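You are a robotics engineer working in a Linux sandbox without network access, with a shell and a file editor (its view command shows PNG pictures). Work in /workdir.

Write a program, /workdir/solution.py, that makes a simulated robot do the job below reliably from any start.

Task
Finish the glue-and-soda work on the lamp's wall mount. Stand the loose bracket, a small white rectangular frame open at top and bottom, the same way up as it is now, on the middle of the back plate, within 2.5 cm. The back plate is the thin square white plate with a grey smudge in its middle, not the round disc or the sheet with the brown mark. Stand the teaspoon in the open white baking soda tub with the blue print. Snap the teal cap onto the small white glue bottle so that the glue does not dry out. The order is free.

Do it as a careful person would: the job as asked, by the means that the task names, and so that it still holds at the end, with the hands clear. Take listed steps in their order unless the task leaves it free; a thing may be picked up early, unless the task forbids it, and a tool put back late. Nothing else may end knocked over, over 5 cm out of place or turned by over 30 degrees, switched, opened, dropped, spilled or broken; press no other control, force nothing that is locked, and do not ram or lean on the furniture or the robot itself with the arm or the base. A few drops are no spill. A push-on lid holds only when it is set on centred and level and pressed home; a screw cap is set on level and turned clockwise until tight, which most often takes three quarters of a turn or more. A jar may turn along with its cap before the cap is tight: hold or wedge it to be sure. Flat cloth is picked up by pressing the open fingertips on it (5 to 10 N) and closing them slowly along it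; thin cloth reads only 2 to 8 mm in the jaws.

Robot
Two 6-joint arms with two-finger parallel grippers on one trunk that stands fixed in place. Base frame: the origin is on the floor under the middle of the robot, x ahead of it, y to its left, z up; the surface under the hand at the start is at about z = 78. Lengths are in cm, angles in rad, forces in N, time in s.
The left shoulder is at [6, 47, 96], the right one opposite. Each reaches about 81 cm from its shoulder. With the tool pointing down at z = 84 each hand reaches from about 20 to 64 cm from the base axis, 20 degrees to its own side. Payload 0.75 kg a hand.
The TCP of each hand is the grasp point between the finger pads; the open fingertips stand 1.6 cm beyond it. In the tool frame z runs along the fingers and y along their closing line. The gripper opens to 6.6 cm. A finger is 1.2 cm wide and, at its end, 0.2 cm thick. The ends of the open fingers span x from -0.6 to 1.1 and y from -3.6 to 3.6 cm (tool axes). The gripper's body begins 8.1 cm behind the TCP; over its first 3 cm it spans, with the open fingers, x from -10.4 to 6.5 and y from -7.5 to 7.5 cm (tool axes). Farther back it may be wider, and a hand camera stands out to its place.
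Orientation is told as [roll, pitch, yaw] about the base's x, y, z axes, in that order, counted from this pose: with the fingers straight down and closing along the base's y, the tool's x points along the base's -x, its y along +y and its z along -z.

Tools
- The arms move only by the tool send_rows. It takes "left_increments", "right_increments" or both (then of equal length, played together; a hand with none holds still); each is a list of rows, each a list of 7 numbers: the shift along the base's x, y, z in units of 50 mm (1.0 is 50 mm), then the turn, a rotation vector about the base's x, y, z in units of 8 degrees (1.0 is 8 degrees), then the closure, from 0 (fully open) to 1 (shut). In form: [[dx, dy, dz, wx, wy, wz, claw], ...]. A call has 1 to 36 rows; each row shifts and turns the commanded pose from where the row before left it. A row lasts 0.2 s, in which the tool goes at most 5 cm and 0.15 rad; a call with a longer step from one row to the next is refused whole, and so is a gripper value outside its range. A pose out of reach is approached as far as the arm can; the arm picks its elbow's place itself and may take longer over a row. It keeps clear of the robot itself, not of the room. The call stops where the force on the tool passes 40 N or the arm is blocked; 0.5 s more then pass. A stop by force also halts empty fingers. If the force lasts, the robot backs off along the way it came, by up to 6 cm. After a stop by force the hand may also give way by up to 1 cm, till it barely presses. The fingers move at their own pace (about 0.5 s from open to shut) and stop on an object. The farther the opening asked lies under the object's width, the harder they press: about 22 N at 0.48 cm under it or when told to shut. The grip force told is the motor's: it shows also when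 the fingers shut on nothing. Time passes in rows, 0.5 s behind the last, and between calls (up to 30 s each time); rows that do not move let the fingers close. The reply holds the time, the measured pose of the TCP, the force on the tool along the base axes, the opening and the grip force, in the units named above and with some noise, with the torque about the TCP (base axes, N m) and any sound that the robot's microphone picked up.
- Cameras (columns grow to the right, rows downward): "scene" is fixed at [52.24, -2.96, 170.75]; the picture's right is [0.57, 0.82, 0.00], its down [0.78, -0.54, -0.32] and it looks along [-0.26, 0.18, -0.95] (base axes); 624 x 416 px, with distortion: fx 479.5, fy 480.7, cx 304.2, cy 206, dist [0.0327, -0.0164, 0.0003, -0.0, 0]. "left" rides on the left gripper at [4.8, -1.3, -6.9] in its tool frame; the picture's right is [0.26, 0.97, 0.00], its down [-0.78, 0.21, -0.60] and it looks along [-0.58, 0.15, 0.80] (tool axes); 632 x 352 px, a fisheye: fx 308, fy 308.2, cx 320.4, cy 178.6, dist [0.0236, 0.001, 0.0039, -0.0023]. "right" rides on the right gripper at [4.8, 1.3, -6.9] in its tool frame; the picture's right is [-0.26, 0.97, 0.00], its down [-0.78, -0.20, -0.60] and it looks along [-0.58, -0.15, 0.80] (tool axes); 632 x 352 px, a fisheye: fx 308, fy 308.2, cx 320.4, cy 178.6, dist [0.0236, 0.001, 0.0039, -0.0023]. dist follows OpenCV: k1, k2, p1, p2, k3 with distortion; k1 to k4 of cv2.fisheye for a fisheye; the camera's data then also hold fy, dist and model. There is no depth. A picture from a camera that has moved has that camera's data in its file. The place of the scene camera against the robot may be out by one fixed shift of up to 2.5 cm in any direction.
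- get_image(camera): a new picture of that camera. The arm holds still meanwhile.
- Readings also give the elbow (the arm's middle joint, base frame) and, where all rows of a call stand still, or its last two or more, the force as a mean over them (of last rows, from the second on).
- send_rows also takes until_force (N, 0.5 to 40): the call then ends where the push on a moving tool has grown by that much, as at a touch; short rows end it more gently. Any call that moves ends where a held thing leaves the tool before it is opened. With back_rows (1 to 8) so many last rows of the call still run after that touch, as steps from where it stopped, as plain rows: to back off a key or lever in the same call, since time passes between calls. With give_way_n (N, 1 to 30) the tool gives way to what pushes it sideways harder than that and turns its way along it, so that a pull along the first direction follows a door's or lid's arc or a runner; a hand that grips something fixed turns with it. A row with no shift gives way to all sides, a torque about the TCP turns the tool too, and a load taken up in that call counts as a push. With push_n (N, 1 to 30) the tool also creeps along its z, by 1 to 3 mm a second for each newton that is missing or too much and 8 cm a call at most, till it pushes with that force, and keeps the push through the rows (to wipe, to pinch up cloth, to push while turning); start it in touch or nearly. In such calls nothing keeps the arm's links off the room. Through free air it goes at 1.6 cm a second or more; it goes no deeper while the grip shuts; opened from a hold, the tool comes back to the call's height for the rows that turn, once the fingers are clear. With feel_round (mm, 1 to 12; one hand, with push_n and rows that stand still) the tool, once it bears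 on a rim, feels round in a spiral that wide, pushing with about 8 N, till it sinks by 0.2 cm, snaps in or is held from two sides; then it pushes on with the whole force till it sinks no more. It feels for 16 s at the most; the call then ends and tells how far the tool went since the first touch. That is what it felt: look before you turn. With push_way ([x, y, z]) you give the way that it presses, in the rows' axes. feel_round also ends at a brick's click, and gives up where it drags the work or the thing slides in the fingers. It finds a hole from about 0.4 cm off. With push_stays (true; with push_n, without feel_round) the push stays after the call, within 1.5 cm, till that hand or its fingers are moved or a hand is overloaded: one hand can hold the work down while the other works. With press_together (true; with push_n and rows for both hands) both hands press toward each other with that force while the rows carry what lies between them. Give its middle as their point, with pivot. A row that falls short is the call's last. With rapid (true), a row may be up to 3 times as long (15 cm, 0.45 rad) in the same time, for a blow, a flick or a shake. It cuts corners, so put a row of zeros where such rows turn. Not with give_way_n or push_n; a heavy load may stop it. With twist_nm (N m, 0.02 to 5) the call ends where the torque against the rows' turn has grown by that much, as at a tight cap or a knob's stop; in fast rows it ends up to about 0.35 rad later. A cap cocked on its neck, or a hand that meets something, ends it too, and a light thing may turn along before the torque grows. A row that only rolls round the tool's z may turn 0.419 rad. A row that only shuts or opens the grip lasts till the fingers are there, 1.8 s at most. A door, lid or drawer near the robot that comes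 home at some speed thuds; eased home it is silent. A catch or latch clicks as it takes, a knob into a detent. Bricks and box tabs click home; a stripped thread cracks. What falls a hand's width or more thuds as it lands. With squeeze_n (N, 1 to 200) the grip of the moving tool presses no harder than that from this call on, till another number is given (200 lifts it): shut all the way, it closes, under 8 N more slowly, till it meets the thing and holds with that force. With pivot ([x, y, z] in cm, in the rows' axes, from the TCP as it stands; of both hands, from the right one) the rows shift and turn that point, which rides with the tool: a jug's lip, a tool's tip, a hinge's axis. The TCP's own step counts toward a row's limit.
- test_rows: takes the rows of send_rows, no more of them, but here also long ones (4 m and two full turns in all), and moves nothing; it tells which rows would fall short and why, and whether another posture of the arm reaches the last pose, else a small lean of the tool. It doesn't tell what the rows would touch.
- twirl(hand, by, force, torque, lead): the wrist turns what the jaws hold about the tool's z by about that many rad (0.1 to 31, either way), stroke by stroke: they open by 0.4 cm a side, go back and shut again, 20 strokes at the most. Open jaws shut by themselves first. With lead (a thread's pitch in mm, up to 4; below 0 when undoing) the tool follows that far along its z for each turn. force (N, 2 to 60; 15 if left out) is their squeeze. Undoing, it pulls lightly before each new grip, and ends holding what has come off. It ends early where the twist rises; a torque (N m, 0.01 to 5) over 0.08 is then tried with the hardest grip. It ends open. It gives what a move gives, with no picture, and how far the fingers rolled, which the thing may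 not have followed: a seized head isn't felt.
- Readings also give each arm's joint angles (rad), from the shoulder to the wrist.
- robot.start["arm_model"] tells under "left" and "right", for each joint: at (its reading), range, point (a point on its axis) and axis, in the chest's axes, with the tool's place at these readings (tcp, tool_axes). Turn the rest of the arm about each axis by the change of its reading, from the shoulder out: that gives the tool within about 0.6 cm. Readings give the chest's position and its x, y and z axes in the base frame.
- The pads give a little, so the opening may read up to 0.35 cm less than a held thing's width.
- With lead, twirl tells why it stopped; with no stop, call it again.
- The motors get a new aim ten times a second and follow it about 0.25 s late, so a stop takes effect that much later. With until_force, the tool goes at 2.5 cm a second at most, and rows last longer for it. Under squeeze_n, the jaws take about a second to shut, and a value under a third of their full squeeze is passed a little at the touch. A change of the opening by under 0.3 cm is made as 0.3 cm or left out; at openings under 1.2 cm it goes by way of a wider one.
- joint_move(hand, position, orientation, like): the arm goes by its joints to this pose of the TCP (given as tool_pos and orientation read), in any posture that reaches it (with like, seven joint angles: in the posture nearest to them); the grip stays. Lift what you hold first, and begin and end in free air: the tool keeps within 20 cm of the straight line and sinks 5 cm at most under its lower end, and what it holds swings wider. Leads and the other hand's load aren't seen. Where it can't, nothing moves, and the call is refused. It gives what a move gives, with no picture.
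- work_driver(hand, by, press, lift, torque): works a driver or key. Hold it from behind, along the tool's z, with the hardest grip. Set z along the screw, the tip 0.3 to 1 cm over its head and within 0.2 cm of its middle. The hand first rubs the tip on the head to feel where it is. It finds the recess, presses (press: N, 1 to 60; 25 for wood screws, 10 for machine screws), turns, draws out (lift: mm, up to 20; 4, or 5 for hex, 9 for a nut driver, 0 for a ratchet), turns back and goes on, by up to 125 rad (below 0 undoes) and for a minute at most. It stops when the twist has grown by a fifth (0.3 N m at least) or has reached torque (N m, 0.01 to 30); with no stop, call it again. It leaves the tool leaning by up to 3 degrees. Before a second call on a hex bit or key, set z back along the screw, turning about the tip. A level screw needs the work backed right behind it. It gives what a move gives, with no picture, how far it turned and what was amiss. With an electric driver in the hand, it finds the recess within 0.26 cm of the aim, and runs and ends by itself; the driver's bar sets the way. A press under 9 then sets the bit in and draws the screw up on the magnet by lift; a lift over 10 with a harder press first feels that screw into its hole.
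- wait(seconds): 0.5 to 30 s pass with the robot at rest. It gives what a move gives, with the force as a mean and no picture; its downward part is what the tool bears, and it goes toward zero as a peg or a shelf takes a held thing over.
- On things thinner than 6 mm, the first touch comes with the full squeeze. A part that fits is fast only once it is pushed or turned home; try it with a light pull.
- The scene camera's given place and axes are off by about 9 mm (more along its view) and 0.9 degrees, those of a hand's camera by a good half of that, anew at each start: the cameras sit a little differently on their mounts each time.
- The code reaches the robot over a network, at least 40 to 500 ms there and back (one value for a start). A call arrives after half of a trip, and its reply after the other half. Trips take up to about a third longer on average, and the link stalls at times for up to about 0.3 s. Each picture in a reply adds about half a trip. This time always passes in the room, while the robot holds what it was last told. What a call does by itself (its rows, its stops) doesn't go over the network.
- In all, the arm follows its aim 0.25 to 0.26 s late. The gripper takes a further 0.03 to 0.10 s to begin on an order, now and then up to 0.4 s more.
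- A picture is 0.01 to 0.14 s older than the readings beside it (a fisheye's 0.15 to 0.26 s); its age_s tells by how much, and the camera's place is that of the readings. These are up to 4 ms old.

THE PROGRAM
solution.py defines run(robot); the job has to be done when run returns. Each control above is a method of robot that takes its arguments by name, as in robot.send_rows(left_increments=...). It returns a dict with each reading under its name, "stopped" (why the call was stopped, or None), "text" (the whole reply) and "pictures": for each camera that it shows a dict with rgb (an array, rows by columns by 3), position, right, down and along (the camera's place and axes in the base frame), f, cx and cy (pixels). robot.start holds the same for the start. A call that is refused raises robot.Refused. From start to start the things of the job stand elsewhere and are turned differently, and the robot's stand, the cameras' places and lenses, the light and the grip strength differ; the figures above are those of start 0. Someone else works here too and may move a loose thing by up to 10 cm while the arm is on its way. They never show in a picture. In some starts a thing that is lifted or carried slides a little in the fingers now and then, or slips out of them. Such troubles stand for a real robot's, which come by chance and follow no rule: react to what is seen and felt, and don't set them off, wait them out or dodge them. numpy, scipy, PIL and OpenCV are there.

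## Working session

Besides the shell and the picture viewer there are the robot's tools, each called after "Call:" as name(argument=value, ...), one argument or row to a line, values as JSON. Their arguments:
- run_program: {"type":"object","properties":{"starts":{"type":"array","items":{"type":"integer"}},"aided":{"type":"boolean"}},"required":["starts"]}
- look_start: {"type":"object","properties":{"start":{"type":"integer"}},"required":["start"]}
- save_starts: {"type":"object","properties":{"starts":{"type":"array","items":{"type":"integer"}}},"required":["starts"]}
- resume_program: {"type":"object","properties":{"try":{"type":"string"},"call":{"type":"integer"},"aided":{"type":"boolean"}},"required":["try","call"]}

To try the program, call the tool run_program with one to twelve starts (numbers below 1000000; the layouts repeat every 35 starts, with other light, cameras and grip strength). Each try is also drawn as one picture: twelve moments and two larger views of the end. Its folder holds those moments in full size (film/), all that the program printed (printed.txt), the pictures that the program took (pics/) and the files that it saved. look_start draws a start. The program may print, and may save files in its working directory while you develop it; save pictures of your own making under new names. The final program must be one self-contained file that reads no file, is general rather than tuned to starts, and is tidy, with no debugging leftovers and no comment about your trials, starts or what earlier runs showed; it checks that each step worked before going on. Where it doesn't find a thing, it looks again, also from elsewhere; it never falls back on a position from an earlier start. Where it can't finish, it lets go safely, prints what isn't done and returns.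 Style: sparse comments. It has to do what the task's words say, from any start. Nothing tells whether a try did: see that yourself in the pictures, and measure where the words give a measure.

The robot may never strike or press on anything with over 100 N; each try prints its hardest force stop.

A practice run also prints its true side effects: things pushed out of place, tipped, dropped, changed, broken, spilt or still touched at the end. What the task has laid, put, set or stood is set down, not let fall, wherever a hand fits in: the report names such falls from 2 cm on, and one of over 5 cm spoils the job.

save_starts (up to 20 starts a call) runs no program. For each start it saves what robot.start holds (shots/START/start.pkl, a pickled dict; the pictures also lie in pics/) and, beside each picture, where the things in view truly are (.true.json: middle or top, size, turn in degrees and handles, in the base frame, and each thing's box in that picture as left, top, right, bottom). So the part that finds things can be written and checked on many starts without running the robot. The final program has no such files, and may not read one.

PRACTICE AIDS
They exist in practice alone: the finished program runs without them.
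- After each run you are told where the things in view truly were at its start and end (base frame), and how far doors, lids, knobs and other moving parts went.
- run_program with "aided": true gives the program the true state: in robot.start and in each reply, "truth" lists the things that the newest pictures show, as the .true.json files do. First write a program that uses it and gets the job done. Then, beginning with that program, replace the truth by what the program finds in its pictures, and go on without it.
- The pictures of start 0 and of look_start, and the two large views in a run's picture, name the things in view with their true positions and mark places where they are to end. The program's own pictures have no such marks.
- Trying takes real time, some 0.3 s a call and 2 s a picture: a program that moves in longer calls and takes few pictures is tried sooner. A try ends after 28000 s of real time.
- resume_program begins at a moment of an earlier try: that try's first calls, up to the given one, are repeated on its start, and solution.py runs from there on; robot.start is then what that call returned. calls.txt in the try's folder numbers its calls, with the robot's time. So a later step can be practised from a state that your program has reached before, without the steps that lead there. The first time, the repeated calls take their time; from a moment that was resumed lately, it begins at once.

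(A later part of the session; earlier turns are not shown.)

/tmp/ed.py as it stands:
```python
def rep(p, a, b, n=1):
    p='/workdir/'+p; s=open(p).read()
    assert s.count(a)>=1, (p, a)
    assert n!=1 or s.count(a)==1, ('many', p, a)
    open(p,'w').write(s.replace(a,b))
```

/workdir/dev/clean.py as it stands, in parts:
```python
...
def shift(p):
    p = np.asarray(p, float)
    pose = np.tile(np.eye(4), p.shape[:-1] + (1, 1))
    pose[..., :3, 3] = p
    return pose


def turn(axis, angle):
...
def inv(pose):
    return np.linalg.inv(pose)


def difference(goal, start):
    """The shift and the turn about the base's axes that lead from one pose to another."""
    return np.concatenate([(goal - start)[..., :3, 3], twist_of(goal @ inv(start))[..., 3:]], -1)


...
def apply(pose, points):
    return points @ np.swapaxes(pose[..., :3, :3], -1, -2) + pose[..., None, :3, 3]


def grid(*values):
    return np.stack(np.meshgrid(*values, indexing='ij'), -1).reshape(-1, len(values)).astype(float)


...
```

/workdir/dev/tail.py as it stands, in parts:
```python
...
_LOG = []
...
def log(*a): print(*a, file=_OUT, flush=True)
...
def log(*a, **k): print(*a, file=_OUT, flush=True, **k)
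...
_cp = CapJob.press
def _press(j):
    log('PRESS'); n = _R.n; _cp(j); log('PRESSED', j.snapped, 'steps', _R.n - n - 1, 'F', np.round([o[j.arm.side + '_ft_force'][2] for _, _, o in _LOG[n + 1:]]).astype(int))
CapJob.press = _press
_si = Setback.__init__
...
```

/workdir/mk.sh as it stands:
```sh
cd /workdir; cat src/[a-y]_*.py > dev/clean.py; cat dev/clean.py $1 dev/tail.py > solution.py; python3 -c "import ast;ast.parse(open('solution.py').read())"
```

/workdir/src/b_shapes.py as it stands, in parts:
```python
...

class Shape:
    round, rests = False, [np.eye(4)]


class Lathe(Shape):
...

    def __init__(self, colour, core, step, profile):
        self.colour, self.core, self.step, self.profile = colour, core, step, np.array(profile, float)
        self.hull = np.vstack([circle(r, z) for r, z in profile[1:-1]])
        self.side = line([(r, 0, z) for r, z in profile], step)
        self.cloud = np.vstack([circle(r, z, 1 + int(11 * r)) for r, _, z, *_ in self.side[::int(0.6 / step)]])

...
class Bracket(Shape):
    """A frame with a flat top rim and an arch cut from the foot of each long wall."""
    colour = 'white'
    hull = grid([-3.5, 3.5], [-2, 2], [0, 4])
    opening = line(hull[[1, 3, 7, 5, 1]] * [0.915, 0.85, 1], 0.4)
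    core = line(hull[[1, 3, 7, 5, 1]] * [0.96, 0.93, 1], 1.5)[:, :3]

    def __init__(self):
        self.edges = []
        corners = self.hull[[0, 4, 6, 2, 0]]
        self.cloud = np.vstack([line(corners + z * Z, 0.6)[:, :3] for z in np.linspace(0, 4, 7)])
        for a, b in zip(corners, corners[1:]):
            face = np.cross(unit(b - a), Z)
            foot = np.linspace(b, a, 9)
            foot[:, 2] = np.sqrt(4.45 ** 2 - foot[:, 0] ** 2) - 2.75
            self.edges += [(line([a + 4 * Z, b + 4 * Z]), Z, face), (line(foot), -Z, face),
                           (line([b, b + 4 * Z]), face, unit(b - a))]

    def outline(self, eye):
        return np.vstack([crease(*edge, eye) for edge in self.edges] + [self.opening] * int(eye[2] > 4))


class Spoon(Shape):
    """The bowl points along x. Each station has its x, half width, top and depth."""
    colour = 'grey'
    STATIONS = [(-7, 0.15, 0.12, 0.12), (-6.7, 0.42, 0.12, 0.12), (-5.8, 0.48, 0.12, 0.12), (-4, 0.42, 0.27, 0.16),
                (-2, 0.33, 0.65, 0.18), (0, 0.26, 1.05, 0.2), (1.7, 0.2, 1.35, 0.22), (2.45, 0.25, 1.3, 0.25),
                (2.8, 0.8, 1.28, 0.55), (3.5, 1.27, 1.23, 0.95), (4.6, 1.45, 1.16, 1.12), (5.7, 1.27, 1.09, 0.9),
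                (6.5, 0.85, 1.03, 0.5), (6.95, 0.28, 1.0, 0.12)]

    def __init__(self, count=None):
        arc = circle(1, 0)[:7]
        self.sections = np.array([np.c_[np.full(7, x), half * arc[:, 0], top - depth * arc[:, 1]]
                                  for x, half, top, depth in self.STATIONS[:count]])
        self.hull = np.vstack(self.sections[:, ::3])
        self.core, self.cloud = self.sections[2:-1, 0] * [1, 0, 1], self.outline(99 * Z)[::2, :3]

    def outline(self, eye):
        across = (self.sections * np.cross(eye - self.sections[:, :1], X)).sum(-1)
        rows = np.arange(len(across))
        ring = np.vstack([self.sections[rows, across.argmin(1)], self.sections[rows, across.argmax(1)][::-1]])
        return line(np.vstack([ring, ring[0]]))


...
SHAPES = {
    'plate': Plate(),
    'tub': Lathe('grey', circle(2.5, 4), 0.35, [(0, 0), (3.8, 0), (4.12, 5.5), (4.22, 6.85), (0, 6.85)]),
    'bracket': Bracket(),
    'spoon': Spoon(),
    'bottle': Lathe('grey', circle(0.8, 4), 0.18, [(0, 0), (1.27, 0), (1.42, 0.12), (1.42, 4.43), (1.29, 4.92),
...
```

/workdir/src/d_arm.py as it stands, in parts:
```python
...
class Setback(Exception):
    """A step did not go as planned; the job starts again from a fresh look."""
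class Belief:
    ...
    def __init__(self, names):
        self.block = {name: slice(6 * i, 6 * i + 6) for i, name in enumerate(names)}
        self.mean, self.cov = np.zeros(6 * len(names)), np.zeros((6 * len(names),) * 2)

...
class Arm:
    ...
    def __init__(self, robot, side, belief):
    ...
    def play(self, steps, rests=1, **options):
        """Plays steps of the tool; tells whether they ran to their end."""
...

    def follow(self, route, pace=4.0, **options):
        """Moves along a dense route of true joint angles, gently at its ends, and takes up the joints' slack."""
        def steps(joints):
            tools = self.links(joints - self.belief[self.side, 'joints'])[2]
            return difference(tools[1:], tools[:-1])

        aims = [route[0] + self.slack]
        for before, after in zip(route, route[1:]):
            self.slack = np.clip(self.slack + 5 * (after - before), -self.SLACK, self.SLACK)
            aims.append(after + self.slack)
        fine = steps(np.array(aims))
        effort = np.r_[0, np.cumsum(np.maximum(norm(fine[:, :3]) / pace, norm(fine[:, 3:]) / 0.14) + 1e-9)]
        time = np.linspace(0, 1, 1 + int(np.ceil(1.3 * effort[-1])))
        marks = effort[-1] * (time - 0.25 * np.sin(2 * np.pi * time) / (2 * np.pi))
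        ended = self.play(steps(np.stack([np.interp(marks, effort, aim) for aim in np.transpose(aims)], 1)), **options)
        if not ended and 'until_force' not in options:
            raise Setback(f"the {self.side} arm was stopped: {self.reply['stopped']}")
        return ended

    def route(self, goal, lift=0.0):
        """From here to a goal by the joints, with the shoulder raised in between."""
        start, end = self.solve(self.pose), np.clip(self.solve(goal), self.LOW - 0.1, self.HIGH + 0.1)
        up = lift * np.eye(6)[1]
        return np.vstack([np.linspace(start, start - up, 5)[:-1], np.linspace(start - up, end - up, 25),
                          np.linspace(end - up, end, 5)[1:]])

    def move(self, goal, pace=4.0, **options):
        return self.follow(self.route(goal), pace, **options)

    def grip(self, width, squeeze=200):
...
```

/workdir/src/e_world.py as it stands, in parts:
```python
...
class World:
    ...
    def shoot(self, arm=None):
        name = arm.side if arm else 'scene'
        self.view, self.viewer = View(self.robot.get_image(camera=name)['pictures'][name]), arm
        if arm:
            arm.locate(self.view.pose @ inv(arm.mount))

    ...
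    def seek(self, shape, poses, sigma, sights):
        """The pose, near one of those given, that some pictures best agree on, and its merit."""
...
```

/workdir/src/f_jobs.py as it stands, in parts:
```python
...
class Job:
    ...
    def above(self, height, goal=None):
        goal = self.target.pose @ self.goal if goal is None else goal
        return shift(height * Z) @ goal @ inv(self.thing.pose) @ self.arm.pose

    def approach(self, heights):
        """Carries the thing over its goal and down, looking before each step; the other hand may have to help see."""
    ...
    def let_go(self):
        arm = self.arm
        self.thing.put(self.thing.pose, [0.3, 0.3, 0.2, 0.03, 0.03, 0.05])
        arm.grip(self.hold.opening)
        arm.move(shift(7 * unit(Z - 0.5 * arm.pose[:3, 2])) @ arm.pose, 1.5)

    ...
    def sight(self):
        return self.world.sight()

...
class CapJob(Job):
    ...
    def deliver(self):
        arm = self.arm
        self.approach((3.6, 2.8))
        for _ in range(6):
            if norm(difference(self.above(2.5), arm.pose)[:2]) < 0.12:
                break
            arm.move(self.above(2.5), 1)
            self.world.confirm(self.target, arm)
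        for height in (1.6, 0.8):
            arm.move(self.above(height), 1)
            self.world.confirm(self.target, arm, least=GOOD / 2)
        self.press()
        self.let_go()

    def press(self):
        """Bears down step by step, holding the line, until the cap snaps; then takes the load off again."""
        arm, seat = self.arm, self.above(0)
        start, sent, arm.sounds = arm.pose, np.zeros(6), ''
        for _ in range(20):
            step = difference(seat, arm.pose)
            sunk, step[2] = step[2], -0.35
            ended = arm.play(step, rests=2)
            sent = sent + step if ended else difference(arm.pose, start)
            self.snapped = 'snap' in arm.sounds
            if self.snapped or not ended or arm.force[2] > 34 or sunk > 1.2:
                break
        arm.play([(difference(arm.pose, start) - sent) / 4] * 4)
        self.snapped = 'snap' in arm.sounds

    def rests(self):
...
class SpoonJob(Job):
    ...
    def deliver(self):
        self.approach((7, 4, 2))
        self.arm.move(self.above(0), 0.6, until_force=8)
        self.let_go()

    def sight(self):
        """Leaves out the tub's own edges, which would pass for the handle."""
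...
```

```bash
cd /workdir && python3 - <<'E'
import sys; sys.path.insert(0,'/tmp')
from ed import rep
rep('src/f_jobs.py','''        self.approach((7, 4, 2))
        self.arm.move(self.above(0), 0.6, until_force=8)
''','''        self.approach((7, 4, 2, 0.8))
        self.arm.move(self.above(0), 1)
''')
rep('src/d_arm.py','''    def follow(self, route, pace=4.0, **options):''','''    def follow(self, route, pace=4.0):''')
rep('src/d_arm.py','''        ended = self.play(steps(np.stack([np.interp(marks, effort, aim) for aim in np.transpose(aims)], 1)), **options)
        if not ended and 'until_force' not in options:
            raise Setback(f"the {self.side} arm was stopped: {self.reply['stopped']}")
        return ended
''','''        if not self.play(steps(np.stack([np.interp(marks, effort, aim) for aim in np.transpose(aims)], 1))):
            raise Setback(f"the {self.side} arm was stopped: {self.reply['stopped']}")
''')
rep('src/d_arm.py','''    def move(self, goal, pace=4.0, **options):
        return self.follow(self.route(goal), pace, **options)
''','''    def move(self, goal, pace=4.0):
        self.follow(self.route(goal), pace)
''')
rep('src/f_jobs.py','''        self.press()
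        self.let_go()
''','''        self.snapped = self.press() or self.holds_fast()
        if not self.snapped:
            raise Setback('the cap did not snap on')
        self.let_go()
''')
rep('src/f_jobs.py','''            self.snapped = 'snap' in arm.sounds
            if self.snapped or not ended or arm.force[2] > 34 or sunk > 1.2:
                break
        arm.play([(difference(arm.pose, start) - sent) / 4] * 4)
        self.snapped = 'snap' in arm.sounds
''','''            if 'snap' in arm.sounds or not ended or arm.force[2] > 34 or sunk > 1.2:
                break
        arm.play([(difference(arm.pose, start) - sent) / 4] * 4)
        return 'snap' in arm.sounds

    def holds_fast(self):
        """A light pull: a cap that is home lifts the bottle, which is then set down again."""
        world, arm, bottle, seat = self.world, self.arm, self.target.pose, self.arm.pose
        arm.move(shift(2 * Z) @ seat, 1)
        world.shoot(arm)
        poses = np.array([bottle, arm.pose @ inv(seat) @ bottle])
        pose, _ = world.seek(self.target.shape, poses, [0.1, 0.1, 0.1, 0.02, 0.02, 0.01], [world.sight()])
        lifted = pose[2, 3] > poses[:, 2, 3].mean()
        if lifted:
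            for height in (0.5, 0, 0):
                arm.move(shift(height * Z) @ seat, 1)
        return lifted
''')
rep('src/b_shapes.py','''class Shape:
    round, rests = False, [np.eye(4)]
''','''class Shape:
    round, rests = False, [np.eye(4)]  # the ways it can rest on the table, the usual one first
''')
rep('src/b_shapes.py','''    def __init__(self, colour, core, step, profile):
        self.colour, self.core, self.step, self.profile = colour, core, step, np.array(profile, float)
''','''    def __init__(self, colour, core, step, profile):
        self.colour, self.core, self.step, self.profile = colour, core, step, np.array(profile, float)
        self.rests = [np.eye(4), shift(profile[1][0] * Z) @ turn(1, np.pi / 2)]
''')
rep('src/b_shapes.py','''    hull = grid([-3.5, 3.5], [-2, 2], [0, 4])
''','''    rests = [np.eye(4), shift(2 * Z) @ turn(0, np.pi / 2)]
    hull = grid([-3.5, 3.5], [-2, 2], [0, 4])
''')
rep('src/b_shapes.py','''    colour = 'grey'
    STATIONS''','''    colour = 'grey'
    rests = [np.eye(4), shift(1.15 * Z) @ turn(0, np.pi) @ turn(1, 0.14)]
    STATIONS''')
rep('dev/tail.py','''    log('PRESS'); n = _R.n; _cp(j); log('PRESSED', j.snapped, 'steps', _R.n - n - 1, 'F', np.round([o[j.arm.side + '_ft_force'][2] for _, _, o in _LOG[n + 1:]]).astype(int))
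''','''    log('PRESS'); n = _R.n; seat = j.above(0); out = _cp(j); log('PRESSED', out, 'steps', _R.n - n - 1, 'F', np.round([o[j.arm.side + '_ft_force'][2] for _, _, o in _LOG[n + 1:]]).astype(int), 'off', difference(j.arm.pose, seat)[:3])
    return out
''')
E
sh mk.sh && python3 - <<'E'
import sys; sys.path.insert(0,'/workdir/dev')
from lib import *
s=SHAPES['spoon'];P=apply(s.rests[1],s.sections[:,0]);print(P[:,[0,2]].T)
E
```

```text
[[-6.91 -6.62 -5.73 -3.92 -1.89  0.15  1.87  2.61  2.95  3.64  4.72  5.8   6.58  7.02]
 [ 0.05  0.1   0.22  0.32  0.23  0.11  0.05  0.2   0.27  0.42  0.64  0.87  1.04  1.13]]
```

Call:
run_program(
  starts=[14,15,16,17,18,19,20,21,22,23],
  aided=true,
)

```text
start 14: the program ran to its end; ended at 400 s after 244 calls; force stops 5, the hardest at 40 N; side effects: none; picture: runs/011_start14/film.png
truly, at the start (base frame, cm): bracket box middle [31.5, 30.6, 80.0], turned -90.0 degrees; back plate middle [43.1, 38.5, 78.1], turned -25.0 degrees; teaspoon middle [49.0, -17.5, 78.7], turned -65.0 degrees; soda tub middle [60.4, 3.6, 81.5], turned 98.0 degrees; instant glue bottle middle [35.6, 0.6, 82.3], turned -128.0 degrees; glue cap middle [33.0, 10.0, 79.4], turned -90.0 degrees; pipe lamp body middle [60.8, 26.0, 83.6], turned -114.0 degrees; marked pipe middle [57.0, 53.0, 84.8], turned -90.0 degrees; small powder cup middle [62.3, 12.8, 79.6], turned -90.0 degrees
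truly, at the end (base frame, cm): bracket box middle [43.2, 38.6, 80.2], turned -99.0 degrees; back plate middle [43.1, 38.5, 78.1], turned -25.0 degrees; teaspoon middle [63.1, 5.6, 84.1], turned -144.0 degrees; soda tub middle [60.5, 3.7, 81.5], turned 98.0 degrees; instant glue bottle middle [35.5, 0.6, 82.3], turned -127.0 degrees; eraser middle [74.0, -16.0, 78.6], turned -20.0 degrees; jar lid middle [90.0, -11.0, 89.2], turned -90.0 degrees; marked pipe middle [57.0, 53.0, 84.8], turned -90.0 degrees; glass jar middle [90.0, -11.0, 83.7], turned -90.0 degrees; glue cap middle [35.5, 0.6, 86.0], turned -105.0 degrees; small powder cup middle [62.3, 12.8, 79.6], turned -90.0 degrees; glass jar middle [91.5, 0.0, 83.7], turned -90.0 degrees; pipe cradle middle [57.0, 53.0, 79.8], turned -90.0 degrees; paper sheet middle [60.5, -40.0, 78.0], its own corners [[49.7, -25.3, 78.0], [50.3, -55.0, 78.0], [71.3, -54.7, 78.0], [70.7, -25.0, 78.0]], 100% lying open; kitchen scale tare button middle [81.9, -35.5, 79.9], slid to -0.0 (shut 0.0, open 0.2); glass shade middle [97.9, -2.0, 125.5], turned -90.0 degrees
truly, parts that move: compass leg turns from 0 (shut) to 75 (open) degrees: 12 at the start, 12 to 12 on the way, 12 at the end; kitchen scale tare button slides from 0 (shut) to 2 (open) mm: -0 at the start, -0 to -0 on the way, -0 at the end; test lamp switch turns from -12 (shut) to 12 (open) degrees: -12 at the start, -12 to -12 on the way, -12 at the end; wall light switch turns from -12 (shut) to 12 (open) degrees: -12 at the start, -12 to -12 on the way, -12 at the end
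stand the bracket on the back plate: the bracket is not where it was expected
stand the teaspoon in the soda tub: the right arm was stopped: stopped in row 4 (right hand): the force on the tool passed its limit at 40 N (the readings are from after the stop); the commanded pose is now the measured one
stand the teaspoon in the soda tub: the right arm was stopped: stopped in row 3 (right hand): the force on the tool passed its limit at 40 N (the readings are from after the stop); the commanded pose is now the measured one
stand the teaspoon in the soda tub: the right arm was stopped: stopped in row 3 (right hand): the force on the tool passed its limit at 40 N (the readings are from after the stop); the commanded pose is now the measured one
stand the teaspoon in the soda tub: the right arm was stopped: stopped in row 3 (right hand): the force on the tool passed its limit at 40 N (the readings are from after the stop); the commanded pose is now the measured one
stand the teaspoon in the soda tub: the right arm was stopped: stopped in row 4 (right hand): the force on the tool passed its limit at 40 N (the readings are from after the stop); the commanded pose is now the measured one
stand the teaspoon in the soda tub: the right arm was stopped: stopped in row 8 (right hand): the arm was blocked; the commanded pose is now the measured one
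done: stand the bracket on the back plate
done: snap the cap onto the glue bottle
done: stand the teaspoon in the soda tub

start 15: the program ran to its end; ended at 387 s after 189 calls; force stops 0; side effects: none; picture: runs/011_start15/film.png
truly, at the start (base frame, cm): bracket box middle [39.2, 3.8, 80.0], turned -90.0 degrees; back plate middle [37.9, 17.7, 78.1], turned 27.0 degrees; teaspoon middle [39.2, -26.8, 78.7], turned -1.0 degrees; soda tub middle [60.9, -6.5, 81.5], turned -115.0 degrees; instant glue bottle middle [27.2, -13.9, 82.3], turned -72.0 degrees; glue cap middle [33.0, 5.0, 79.4], turned -90.0 degrees; pipe lamp body middle [60.8, 21.0, 83.6], turned -114.0 degrees; small powder cup middle [62.3, 7.8, 79.6], turned -90.0 degrees; paper sheet middle [60.5, -45.0, 78.0], its own corners [[49.7, -30.3, 78.0], [50.3, -60.0, 78.0], [71.3, -59.7, 78.0], [70.7, -30.0, 78.0]], 100% lying open
truly, at the end (base frame, cm): bracket box middle [37.8, 17.7, 80.2], turned -138.0 degrees; back plate middle [37.9, 17.7, 78.1], turned 27.0 degrees; teaspoon middle [62.4, -4.0, 83.8], turned -112.0 degrees; soda tub middle [60.9, -6.4, 81.5], turned -115.0 degrees; instant glue bottle middle [27.1, -13.9, 82.3], turned -72.0 degrees; marked pipe middle [57.0, 48.0, 84.8], turned -90.0 degrees; pipe cradle middle [57.0, 48.0, 79.8], turned -90.0 degrees; pencil middle [58.7, -63.5, 78.4], turned 4.0 degrees; drawing compass middle [58.2, -68.5, 78.6], turned 0.0 degrees; paper sheet middle [60.5, -45.0, 78.0], its own corners [[49.7, -30.3, 78.0], [50.3, -60.0, 78.0], [71.3, -59.7, 78.0], [70.7, -30.0, 78.0]], 100% lying open; glue cap middle [27.1, -13.9, 86.0], turned -10.0 degrees; compass leg middle [59.6, -70.9, 78.6], turned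 to 12.0 degrees (shut 0.0, open 75.0)
truly, parts that move: compass leg turns from 0 (shut) to 75 (open) degrees: 12 at the start, 12 to 12 on the way, 12 at the end; kitchen scale tare button slides from 0 (shut) to 2 (open) mm: -0 at the start, -0 to -0 on the way, -0 at the end
stand the teaspoon in the soda tub: the spoon slipped out of the fingers
stand the teaspoon in the soda tub: the spoon slipped out of the fingers
done: stand the bracket on the back plate
done: snap the cap onto the glue bottle
done: stand the teaspoon in the soda tub

start 16: the program ran to its end; ended at 301 s after 165 calls; force stops 0; side effects: none; picture: runs/011_start16/film.png
truly, at the start (base frame, cm): bracket box middle [40.5, 6.1, 80.0], turned -90.0 degrees; back plate middle [46.9, 21.5, 78.1], turned -176.0 degrees; teaspoon middle [30.8, -29.3, 78.7], turned 121.0 degrees; soda tub middle [43.0, -9.9, 81.5], turned 118.0 degrees; instant glue bottle middle [26.5, 1.2, 82.3], turned -81.0 degrees; glue cap middle [33.0, 5.0, 79.4], turned -90.0 degrees; small powder cup middle [62.3, 7.8, 79.6], turned -90.0 degrees; pipe lamp body middle [60.8, 21.0, 83.6], turned -114.0 degrees
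truly, at the end (base frame, cm): bracket box middle [47.0, 21.4, 80.2], turned -116.0 degrees; back plate middle [46.9, 21.5, 78.1], turned -176.0 degrees; teaspoon middle [46.3, -9.7, 84.1], turned -177.0 degrees; soda tub middle [43.1, -9.9, 81.5], turned 118.0 degrees; instant glue bottle middle [26.4, 1.1, 82.3], turned -82.0 degrees; marked pipe middle [57.0, 48.0, 84.8], turned -90.0 degrees; pipe cradle middle [57.0, 48.0, 79.8], turned -90.0 degrees; top disc middle [55.0, 65.0, 78.1], turned -90.0 degrees; pencil middle [58.7, -63.5, 78.4], turned 4.0 degrees; drawing compass middle [58.2, -68.5, 78.6], turned 0.0 degrees; paper sheet middle [60.5, -45.0, 78.0], its own corners [[49.7, -30.3, 78.0], [50.3, -60.0, 78.0], [71.3, -59.7, 78.0], [70.7, -30.0, 78.0]], 100% lying open
truly, parts that move: compass leg turns from 0 (shut) to 75 (open) degrees: 12 at the start, 12 to 12 on the way, 12 at the end
stand the bracket on the back plate: the bracket is not where it was expected
done: stand the bracket on the back plate
done: snap the cap onto the glue bottle
done: stand the teaspoon in the soda tub

start 17: the program ran to its end; ended at 261 s after 159 calls; force stops 0; side effects: none; picture: runs/011_start17/film.png
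truly, at the start (base frame, cm): bracket box middle [47.6, 12.1, 80.0], turned -90.0 degrees; back plate middle [40.5, 25.8, 78.1], turned 174.0 degrees; teaspoon middle [39.9, -20.2, 78.7], turned -65.0 degrees; soda tub middle [46.4, 1.3, 81.5], turned -31.0 degrees; instant glue bottle middle [25.6, -15.6, 82.3], turned 167.0 degrees; glue cap middle [33.0, 0.0, 79.4], turned -90.0 degrees; pipe lamp body middle [60.8, 16.0, 83.6], turned -114.0 degrees; small powder cup middle [62.3, 2.8, 79.6], turned -90.0 degrees; marked pipe middle [57.0, 43.0, 84.8], turned -90.0 degrees; paper sheet middle [60.5, -50.0, 78.0], its own corners [[49.7, -35.3, 78.0], [50.3, -65.0, 78.0], [71.3, -64.7, 78.0], [70.7, -35.0, 78.0]], 100% lying open
truly, at the end (base frame, cm): bracket box middle [40.6, 25.9, 80.2], turned -126.0 degrees; back plate middle [40.5, 25.8, 78.1], turned 174.0 degrees; teaspoon middle [48.0, 3.9, 83.9], turned -115.0 degrees; soda tub middle [46.4, 1.4, 81.5], turned -30.0 degrees; instant glue bottle middle [25.6, -15.6, 82.3], turned 167.0 degrees; marked pipe middle [57.0, 43.0, 84.8], turned -90.0 degrees; top disc middle [55.0, 60.0, 78.1], turned -90.0 degrees; pipe cradle middle [57.0, 43.0, 79.8], turned -90.0 degrees; paper sheet middle [60.5, -50.0, 78.0], its own corners [[49.7, -35.3, 78.0], [50.3, -65.0, 78.0], [71.3, -64.7, 78.0], [70.7, -35.0, 78.0]], 100% lying open; glue cap middle [25.6, -15.6, 86.0], turned -27.0 degrees; pencil middle [58.7, -68.5, 78.4], turned 4.0 degrees; drawing compass middle [58.2, -73.5, 78.6], turned 0.0 degrees; flattened pipe sheet middle [56.5, 75.5, 79.9], turned -93.0 degrees; scrap board middle [56.5, 75.5, 78.9], turned -88.0 degrees
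truly, parts that move: test lamp switch turns from -12 (shut) to 12 (open) degrees: -12 at the start, -12 to -12 on the way, -12 at the end
stand the bracket on the back plate: the bracket is not where it was expected
done: stand the bracket on the back plate
done: snap the cap onto the glue bottle
done: stand the teaspoon in the soda tub

start 18: the program ran to its end; ended at 304 s after 158 calls; force stops 0; side effects: none; picture: runs/011_start18/film.png
truly, at the start (base frame, cm): bracket box middle [27.9, 12.8, 80.0], turned -90.0 degrees; back plate middle [45.8, 24.0, 78.1], turned 8.0 degrees; teaspoon middle [38.4, -33.8, 78.7], turned -134.0 degrees; soda tub middle [57.3, -9.8, 81.5], turned 88.0 degrees; instant glue bottle middle [26.8, -16.0, 82.3], turned 13.0 degrees; glue cap middle [33.0, 5.0, 79.4], turned -90.0 degrees; paper sheet middle [60.5, -45.0, 78.0], its own corners [[49.7, -30.3, 78.0], [50.3, -60.0, 78.0], [71.3, -59.7, 78.0], [70.7, -30.0, 78.0]], 100% lying open; pipe lamp body middle [60.8, 21.0, 83.6], turned -114.0 degrees; small powder cup middle [62.3, 7.8, 79.6], turned -90.0 degrees
truly, at the end (base frame, cm): bracket box middle [45.9, 24.1, 80.2], turned -51.0 degrees; back plate middle [45.8, 24.0, 78.1], turned 8.0 degrees; teaspoon middle [60.6, -10.0, 84.1], turned -180.0 degrees; soda tub middle [57.4, -9.8, 81.5], turned 88.0 degrees; instant glue bottle middle [26.7, -15.8, 82.3], turned 13.0 degrees; marked pipe middle [57.0, 48.0, 84.8], turned -90.0 degrees; pipe cradle middle [57.0, 48.0, 79.8], turned -90.0 degrees; top disc middle [55.0, 65.0, 78.1], turned -90.0 degrees; pencil middle [58.7, -63.5, 78.4], turned 4.0 degrees; drawing compass middle [58.2, -68.5, 78.6], turned 0.0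 degrees; glue cap middle [26.7, -15.8, 86.0], turned -16.0 degrees; paper sheet middle [60.5, -45.0, 78.0], its own corners [[49.7, -30.3, 78.0], [50.3, -60.0, 78.0], [71.3, -59.7, 78.0], [70.7, -30.0, 78.0]], 100% lying open; compass leg middle [59.6, -70.9, 78.6], turned to 12.0 degrees (shut 0.0, open 75.0)
truly, parts that move: compass leg turns from 0 (shut) to 75 (open) degrees: 12 at the start, 12 to 12 on the way, 12 at the end; kitchen scale tare button slides from 0 (shut) to 2 (open) mm: -0 at the start, -0 to -0 on the way, -0 at the end
stand the bracket on the back plate: the bracket is not where it was expected
done: stand the bracket on the back plate
done: snap the cap onto the glue bottle
done: stand the teaspoon in the soda tub

start 19: the program ran to its end; ended at 452 s after 238 calls; force stops 0; side effects: none; picture: runs/011_start19/film.png
truly, at the start (base frame, cm): bracket box middle [46.3, 8.2, 80.0], turned -90.0 degrees; back plate middle [45.5, 25.6, 78.1], turned 90.0 degrees; teaspoon middle [34.5, -19.4, 78.7], turned 37.0 degrees; soda tub middle [48.8, -7.7, 81.5], turned -112.0 degrees; instant glue bottle middle [39.0, -2.4, 82.3], turned -70.0 degrees; glue cap middle [33.0, 0.0, 79.4], turned -90.0 degrees; pipe lamp body middle [60.8, 16.0, 83.6], turned -114.0 degrees
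truly, at the end (base frame, cm): bracket box middle [45.5, 25.4, 80.2], turned -61.0 degrees; back plate middle [45.5, 25.6, 78.1], turned 89.0 degrees; teaspoon middle [51.5, -6.6, 83.8], turned -154.0 degrees; soda tub middle [48.9, -7.7, 81.5], turned -112.0 degrees; instant glue bottle middle [38.8, -2.5, 82.3], turned -70.0 degrees; marked pipe middle [57.0, 43.0, 84.8], turned -90.0 degrees; top disc middle [55.0, 60.0, 78.1], turned -90.0 degrees; pipe cradle middle [57.0, 43.0, 79.8], turned -90.0 degrees; paper sheet middle [60.5, -50.0, 78.0], its own corners [[49.7, -35.3, 78.0], [50.3, -65.0, 78.0], [71.3, -64.7, 78.0], [70.7, -35.0, 78.0]], 100% lying open; pencil middle [58.7, -68.5, 78.4], turned 4.0 degrees; drawing compass middle [58.2, -73.5, 78.6], turned 0.0 degrees; flattened pipe sheet middle [56.5, 75.5, 79.9], turned -93.0 degrees
stand the teaspoon in the soda tub: the spoon is not where it was expected
stand the teaspoon in the soda tub: the spoon slipped out of the fingers
stand the teaspoon in the soda tub: the spoon slipped out of the fingers
stand the teaspoon in the soda tub: the spoon slipped out of the fingers
done: stand the bracket on the back plate
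done: snap the cap onto the glue bottle
done: stand the teaspoon in the soda tub

start 20: the program ran to its end; ended at 450 s after 275 calls; force stops 0; side effects: none; picture: runs/011_start20/film.png
truly, at the start (base frame, cm): bracket box middle [43.8, 18.7, 80.0], turned -90.0 degrees; back plate middle [38.4, 28.8, 78.1], turned -149.0 degrees; teaspoon middle [39.8, -16.6, 78.7], turned 1.0 degrees; soda tub middle [57.4, -9.0, 81.5], turned 142.0 degrees; instant glue bottle middle [26.1, 0.9, 82.3], turned -50.0 degrees; glue cap middle [33.0, 5.0, 79.4], turned -90.0 degrees; pipe lamp body middle [60.8, 21.0, 83.6], turned -114.0 degrees; marked pipe middle [57.0, 48.0, 84.8], turned -90.0 degrees; small powder cup middle [62.3, 7.8, 79.6], turned -90.0 degrees; pipe cradle middle [57.0, 48.0, 79.8], turned -90.0 degrees
truly, at the end (base frame, cm): bracket box middle [38.4, 28.8, 80.2], turned -119.0 degrees; back plate middle [38.4, 28.8, 78.1], turned -149.0 degrees; teaspoon middle [58.1, -6.1, 83.8], turned -100.0 degrees; soda tub middle [57.4, -8.9, 81.5], turned 142.0 degrees; instant glue bottle middle [25.7, 1.0, 82.3], turned -51.0 degrees; marked pipe middle [57.0, 48.0, 84.8], turned -90.0 degrees; pipe cradle middle [57.0, 48.0, 79.8], turned -90.0 degrees; top disc middle [55.0, 65.0, 78.1], turned -90.0 degrees; pencil middle [58.7, -63.5, 78.4], turned 4.0 degrees; drawing compass middle [58.2, -68.5, 78.6], turned 0.0 degrees; paper sheet middle [60.5, -45.0, 78.0], its own corners [[49.7, -30.3, 78.0], [50.3, -60.0, 78.0], [71.3, -59.7, 78.0], [70.7, -30.0, 78.0]], 100% lying open; compass leg middle [59.6, -70.9, 78.6], turned to 12.0 degrees (shut 0.0, open 75.0)
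truly, parts that move: compass leg turns from 0 (shut) to 75 (open) degrees: 12 at the start, 12 to 12 on the way, 12 at the end; kitchen scale tare button slides from 0 (shut) to 2 (open) mm: -0 at the start, -0 to -0 on the way, -0 at the end
snap the cap onto the glue bottle: the cap did not snap on
snap the cap onto the glue bottle: the cap did not snap on
snap the cap onto the glue bottle: the cap did not snap on
stand the teaspoon in the soda tub: the spoon slipped out of the fingers
snap the cap onto the glue bottle: the bottle is not where it was expected
done: stand the bracket on the back plate
done: snap the cap onto the glue bottle
done: stand the teaspoon in the soda tub

start 21: the program ran to its end; ended at 262 s after 155 calls; force stops 0; side effects: none; picture: runs/011_start21/film.png
truly, at the start (base frame, cm): bracket box middle [34.4, 22.1, 80.0], turned -90.0 degrees; back plate middle [49.9, 21.6, 78.1], turned -111.0 degrees; teaspoon middle [42.4, -21.9, 78.7], turned -84.0 degrees; soda tub middle [51.9, 9.2, 81.5], turned 34.0 degrees; instant glue bottle middle [51.9, -9.5, 82.3], turned 156.0 degrees; glue cap middle [38.0, 0.0, 79.4], turned -90.0 degrees; pipe lamp body middle [65.8, 16.0, 83.6], turned -114.0 degrees; marked pipe middle [62.0, 43.0, 84.8], turned -90.0 degrees; pipe cradle middle [62.0, 43.0, 79.8], turned -90.0 degrees; small powder cup middle [67.3, 2.8, 79.6], turned -90.0 degrees
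truly, at the end (base frame, cm): bracket box middle [49.9, 21.6, 80.2], turned 24.0 degrees; back plate middle [49.9, 21.6, 78.1], turned -111.0 degrees; teaspoon middle [54.2, 11.0, 83.8], turned -143.0 degrees; soda tub middle [52.0, 9.2, 81.5], turned 34.0 degrees; instant glue bottle middle [51.9, -9.4, 82.3], turned 156.0 degrees; marked pipe middle [62.0, 43.0, 84.8], turned -90.0 degrees; top disc middle [60.0, 60.0, 78.1], turned -90.0 degrees; pipe cradle middle [62.0, 43.0, 79.8], turned -90.0 degrees; paper sheet middle [65.5, -50.0, 78.0], its own corners [[54.7, -35.3, 78.0], [55.3, -65.0, 78.0], [76.3, -64.7, 78.0], [75.7, -35.0, 78.0]], 100% lying open
truly, parts that move: test lamp switch turns from -12 (shut) to 12 (open) degrees: -12 at the start, -12 to -12 on the way, -12 at the end
done: stand the bracket on the back plate
done: snap the cap onto the glue bottle
done: stand the teaspoon in the soda tub

start 22: the program ran to its end; ended at 267 s after 149 calls; force stops 0; side effects: none; picture: runs/011_start22/film.png
truly, at the start (base frame, cm): bracket box middle [29.5, 11.0, 80.0], turned -90.0 degrees; back plate middle [41.9, 29.2, 78.1], turned -135.0 degrees; teaspoon middle [36.6, -26.7, 78.7], turned -32.0 degrees; soda tub middle [57.4, -4.8, 81.5], turned -101.0 degrees; instant glue bottle middle [27.5, -18.6, 82.3], turned 78.0 degrees; glue cap middle [33.0, 5.0, 79.4], turned -90.0 degrees; pipe lamp body middle [60.8, 21.0, 83.6], turned -114.0 degrees; small powder cup middle [62.3, 7.8, 79.6], turned -90.0 degrees; paper sheet middle [60.5, -45.0, 78.0], its own corners [[49.7, -30.3, 78.0], [50.2, -60.0, 78.0], [71.2, -59.7, 78.0], [70.7, -30.0, 78.0]], 100% lying open; eraser middle [74.0, -21.0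, 78.6], turned -20.0 degrees
truly, at the end (base frame, cm): bracket box middle [42.1, 29.3, 80.2], turned -120.0 degrees; back plate middle [41.9, 29.2, 78.1], turned -135.0 degrees; teaspoon middle [58.1, -1.9, 83.8], turned -101.0 degrees; soda tub middle [57.4, -4.8, 81.5], turned -100.0 degrees; instant glue bottle middle [27.4, -18.8, 82.3], turned 77.0 degrees; marked pipe middle [57.0, 48.0, 84.8], turned -90.0 degrees; glue cap middle [27.4, -18.8, 86.0], turned -95.0 degrees; pipe cradle middle [57.0, 48.0, 79.8], turned -90.0 degrees; top disc middle [55.0, 65.0, 78.1], turned -90.0 degrees; pencil middle [58.6, -63.5, 78.4], turned 4.0 degrees; drawing compass middle [58.1, -68.5, 78.6], turned 0.0 degrees; paper sheet middle [60.5, -45.0, 78.0], its own corners [[49.7, -30.3, 78.0], [50.2, -60.0, 78.0], [71.2, -59.7, 78.0], [70.7, -30.0, 78.0]], 100% lying open; compass leg middle [59.6, -70.9, 78.6], turned to 12.0 degrees (shut 0.0, open 75.0)
truly, parts that move: compass leg turns from 0 (shut) to 75 (open) degrees: 12 at the start, 12 to 12 on the way, 12 at the end; kitchen scale tare button slides from 0 (shut) to 2 (open) mm: -0 at the start, -0 to -0 on the way, -0 at the end
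done: stand the bracket on the back plate
done: snap the cap onto the glue bottle
done: stand the teaspoon in the soda tub

start 23: the program ran to its end; ended at 256 s after 150 calls; force stops 0; side effects: none; picture: runs/011_start23/film.png
truly, at the start (base frame, cm): bracket box middle [33.0, 26.7, 80.0], turned -90.0 degrees; back plate middle [45.4, 31.1, 78.1], turned 38.0 degrees; teaspoon middle [34.2, -29.6, 78.7], turned -70.0 degrees; soda tub middle [53.4, -8.0, 81.5], turned -149.0 degrees; instant glue bottle middle [28.7, 9.1, 82.3], turned 91.0 degrees; glue cap middle [33.0, 5.0, 79.4], turned -90.0 degrees; pipe lamp body middle [60.8, 21.0, 83.6], turned -114.0 degrees; small powder cup middle [62.3, 7.8, 79.6], turned -90.0 degrees
truly, at the end (base frame, cm): bracket box middle [45.3, 31.1, 80.2], turned -126.0 degrees; back plate middle [45.4, 31.1, 78.1], turned 39.0 degrees; teaspoon middle [54.8, -5.3, 83.9], turned -121.0 degrees; soda tub middle [53.4, -7.9, 81.5], turned -149.0 degrees; instant glue bottle middle [28.7, 9.2, 82.3], turned 91.0 degrees; marked pipe middle [57.0, 48.0, 84.8], turned -90.0 degrees; pipe cradle middle [57.0, 48.0, 79.8], turned -90.0 degrees; top disc middle [55.0, 65.0, 78.1], turned -90.0 degrees; pencil middle [58.7, -63.5, 78.4], turned 4.0 degrees; drawing compass middle [58.2, -68.5, 78.6], turned 0.0 degrees; paper sheet middle [60.5, -45.0, 78.0], its own corners [[49.7, -30.3, 78.0], [50.3, -60.0, 78.0], [71.3, -59.7, 78.0], [70.7, -30.0, 78.0]], 100% lying open
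truly, parts that move: compass leg turns from 0 (shut) to 75 (open) degrees: 12 at the start, 12 to 12 on the way, 12 at the end; test lamp switch turns from -12 (shut) to 12 (open) degrees: -12 at the start, -12 to -12 on the way, -12 at the end; kitchen scale tare button slides from 0 (shut) to 2 (open) mm: -0 at the start, -0 to -0 on the way, -0 at the end
done: stand the bracket on the back plate
done: snap the cap onto the glue bottle
done: stand the teaspoon in the soda tub
```

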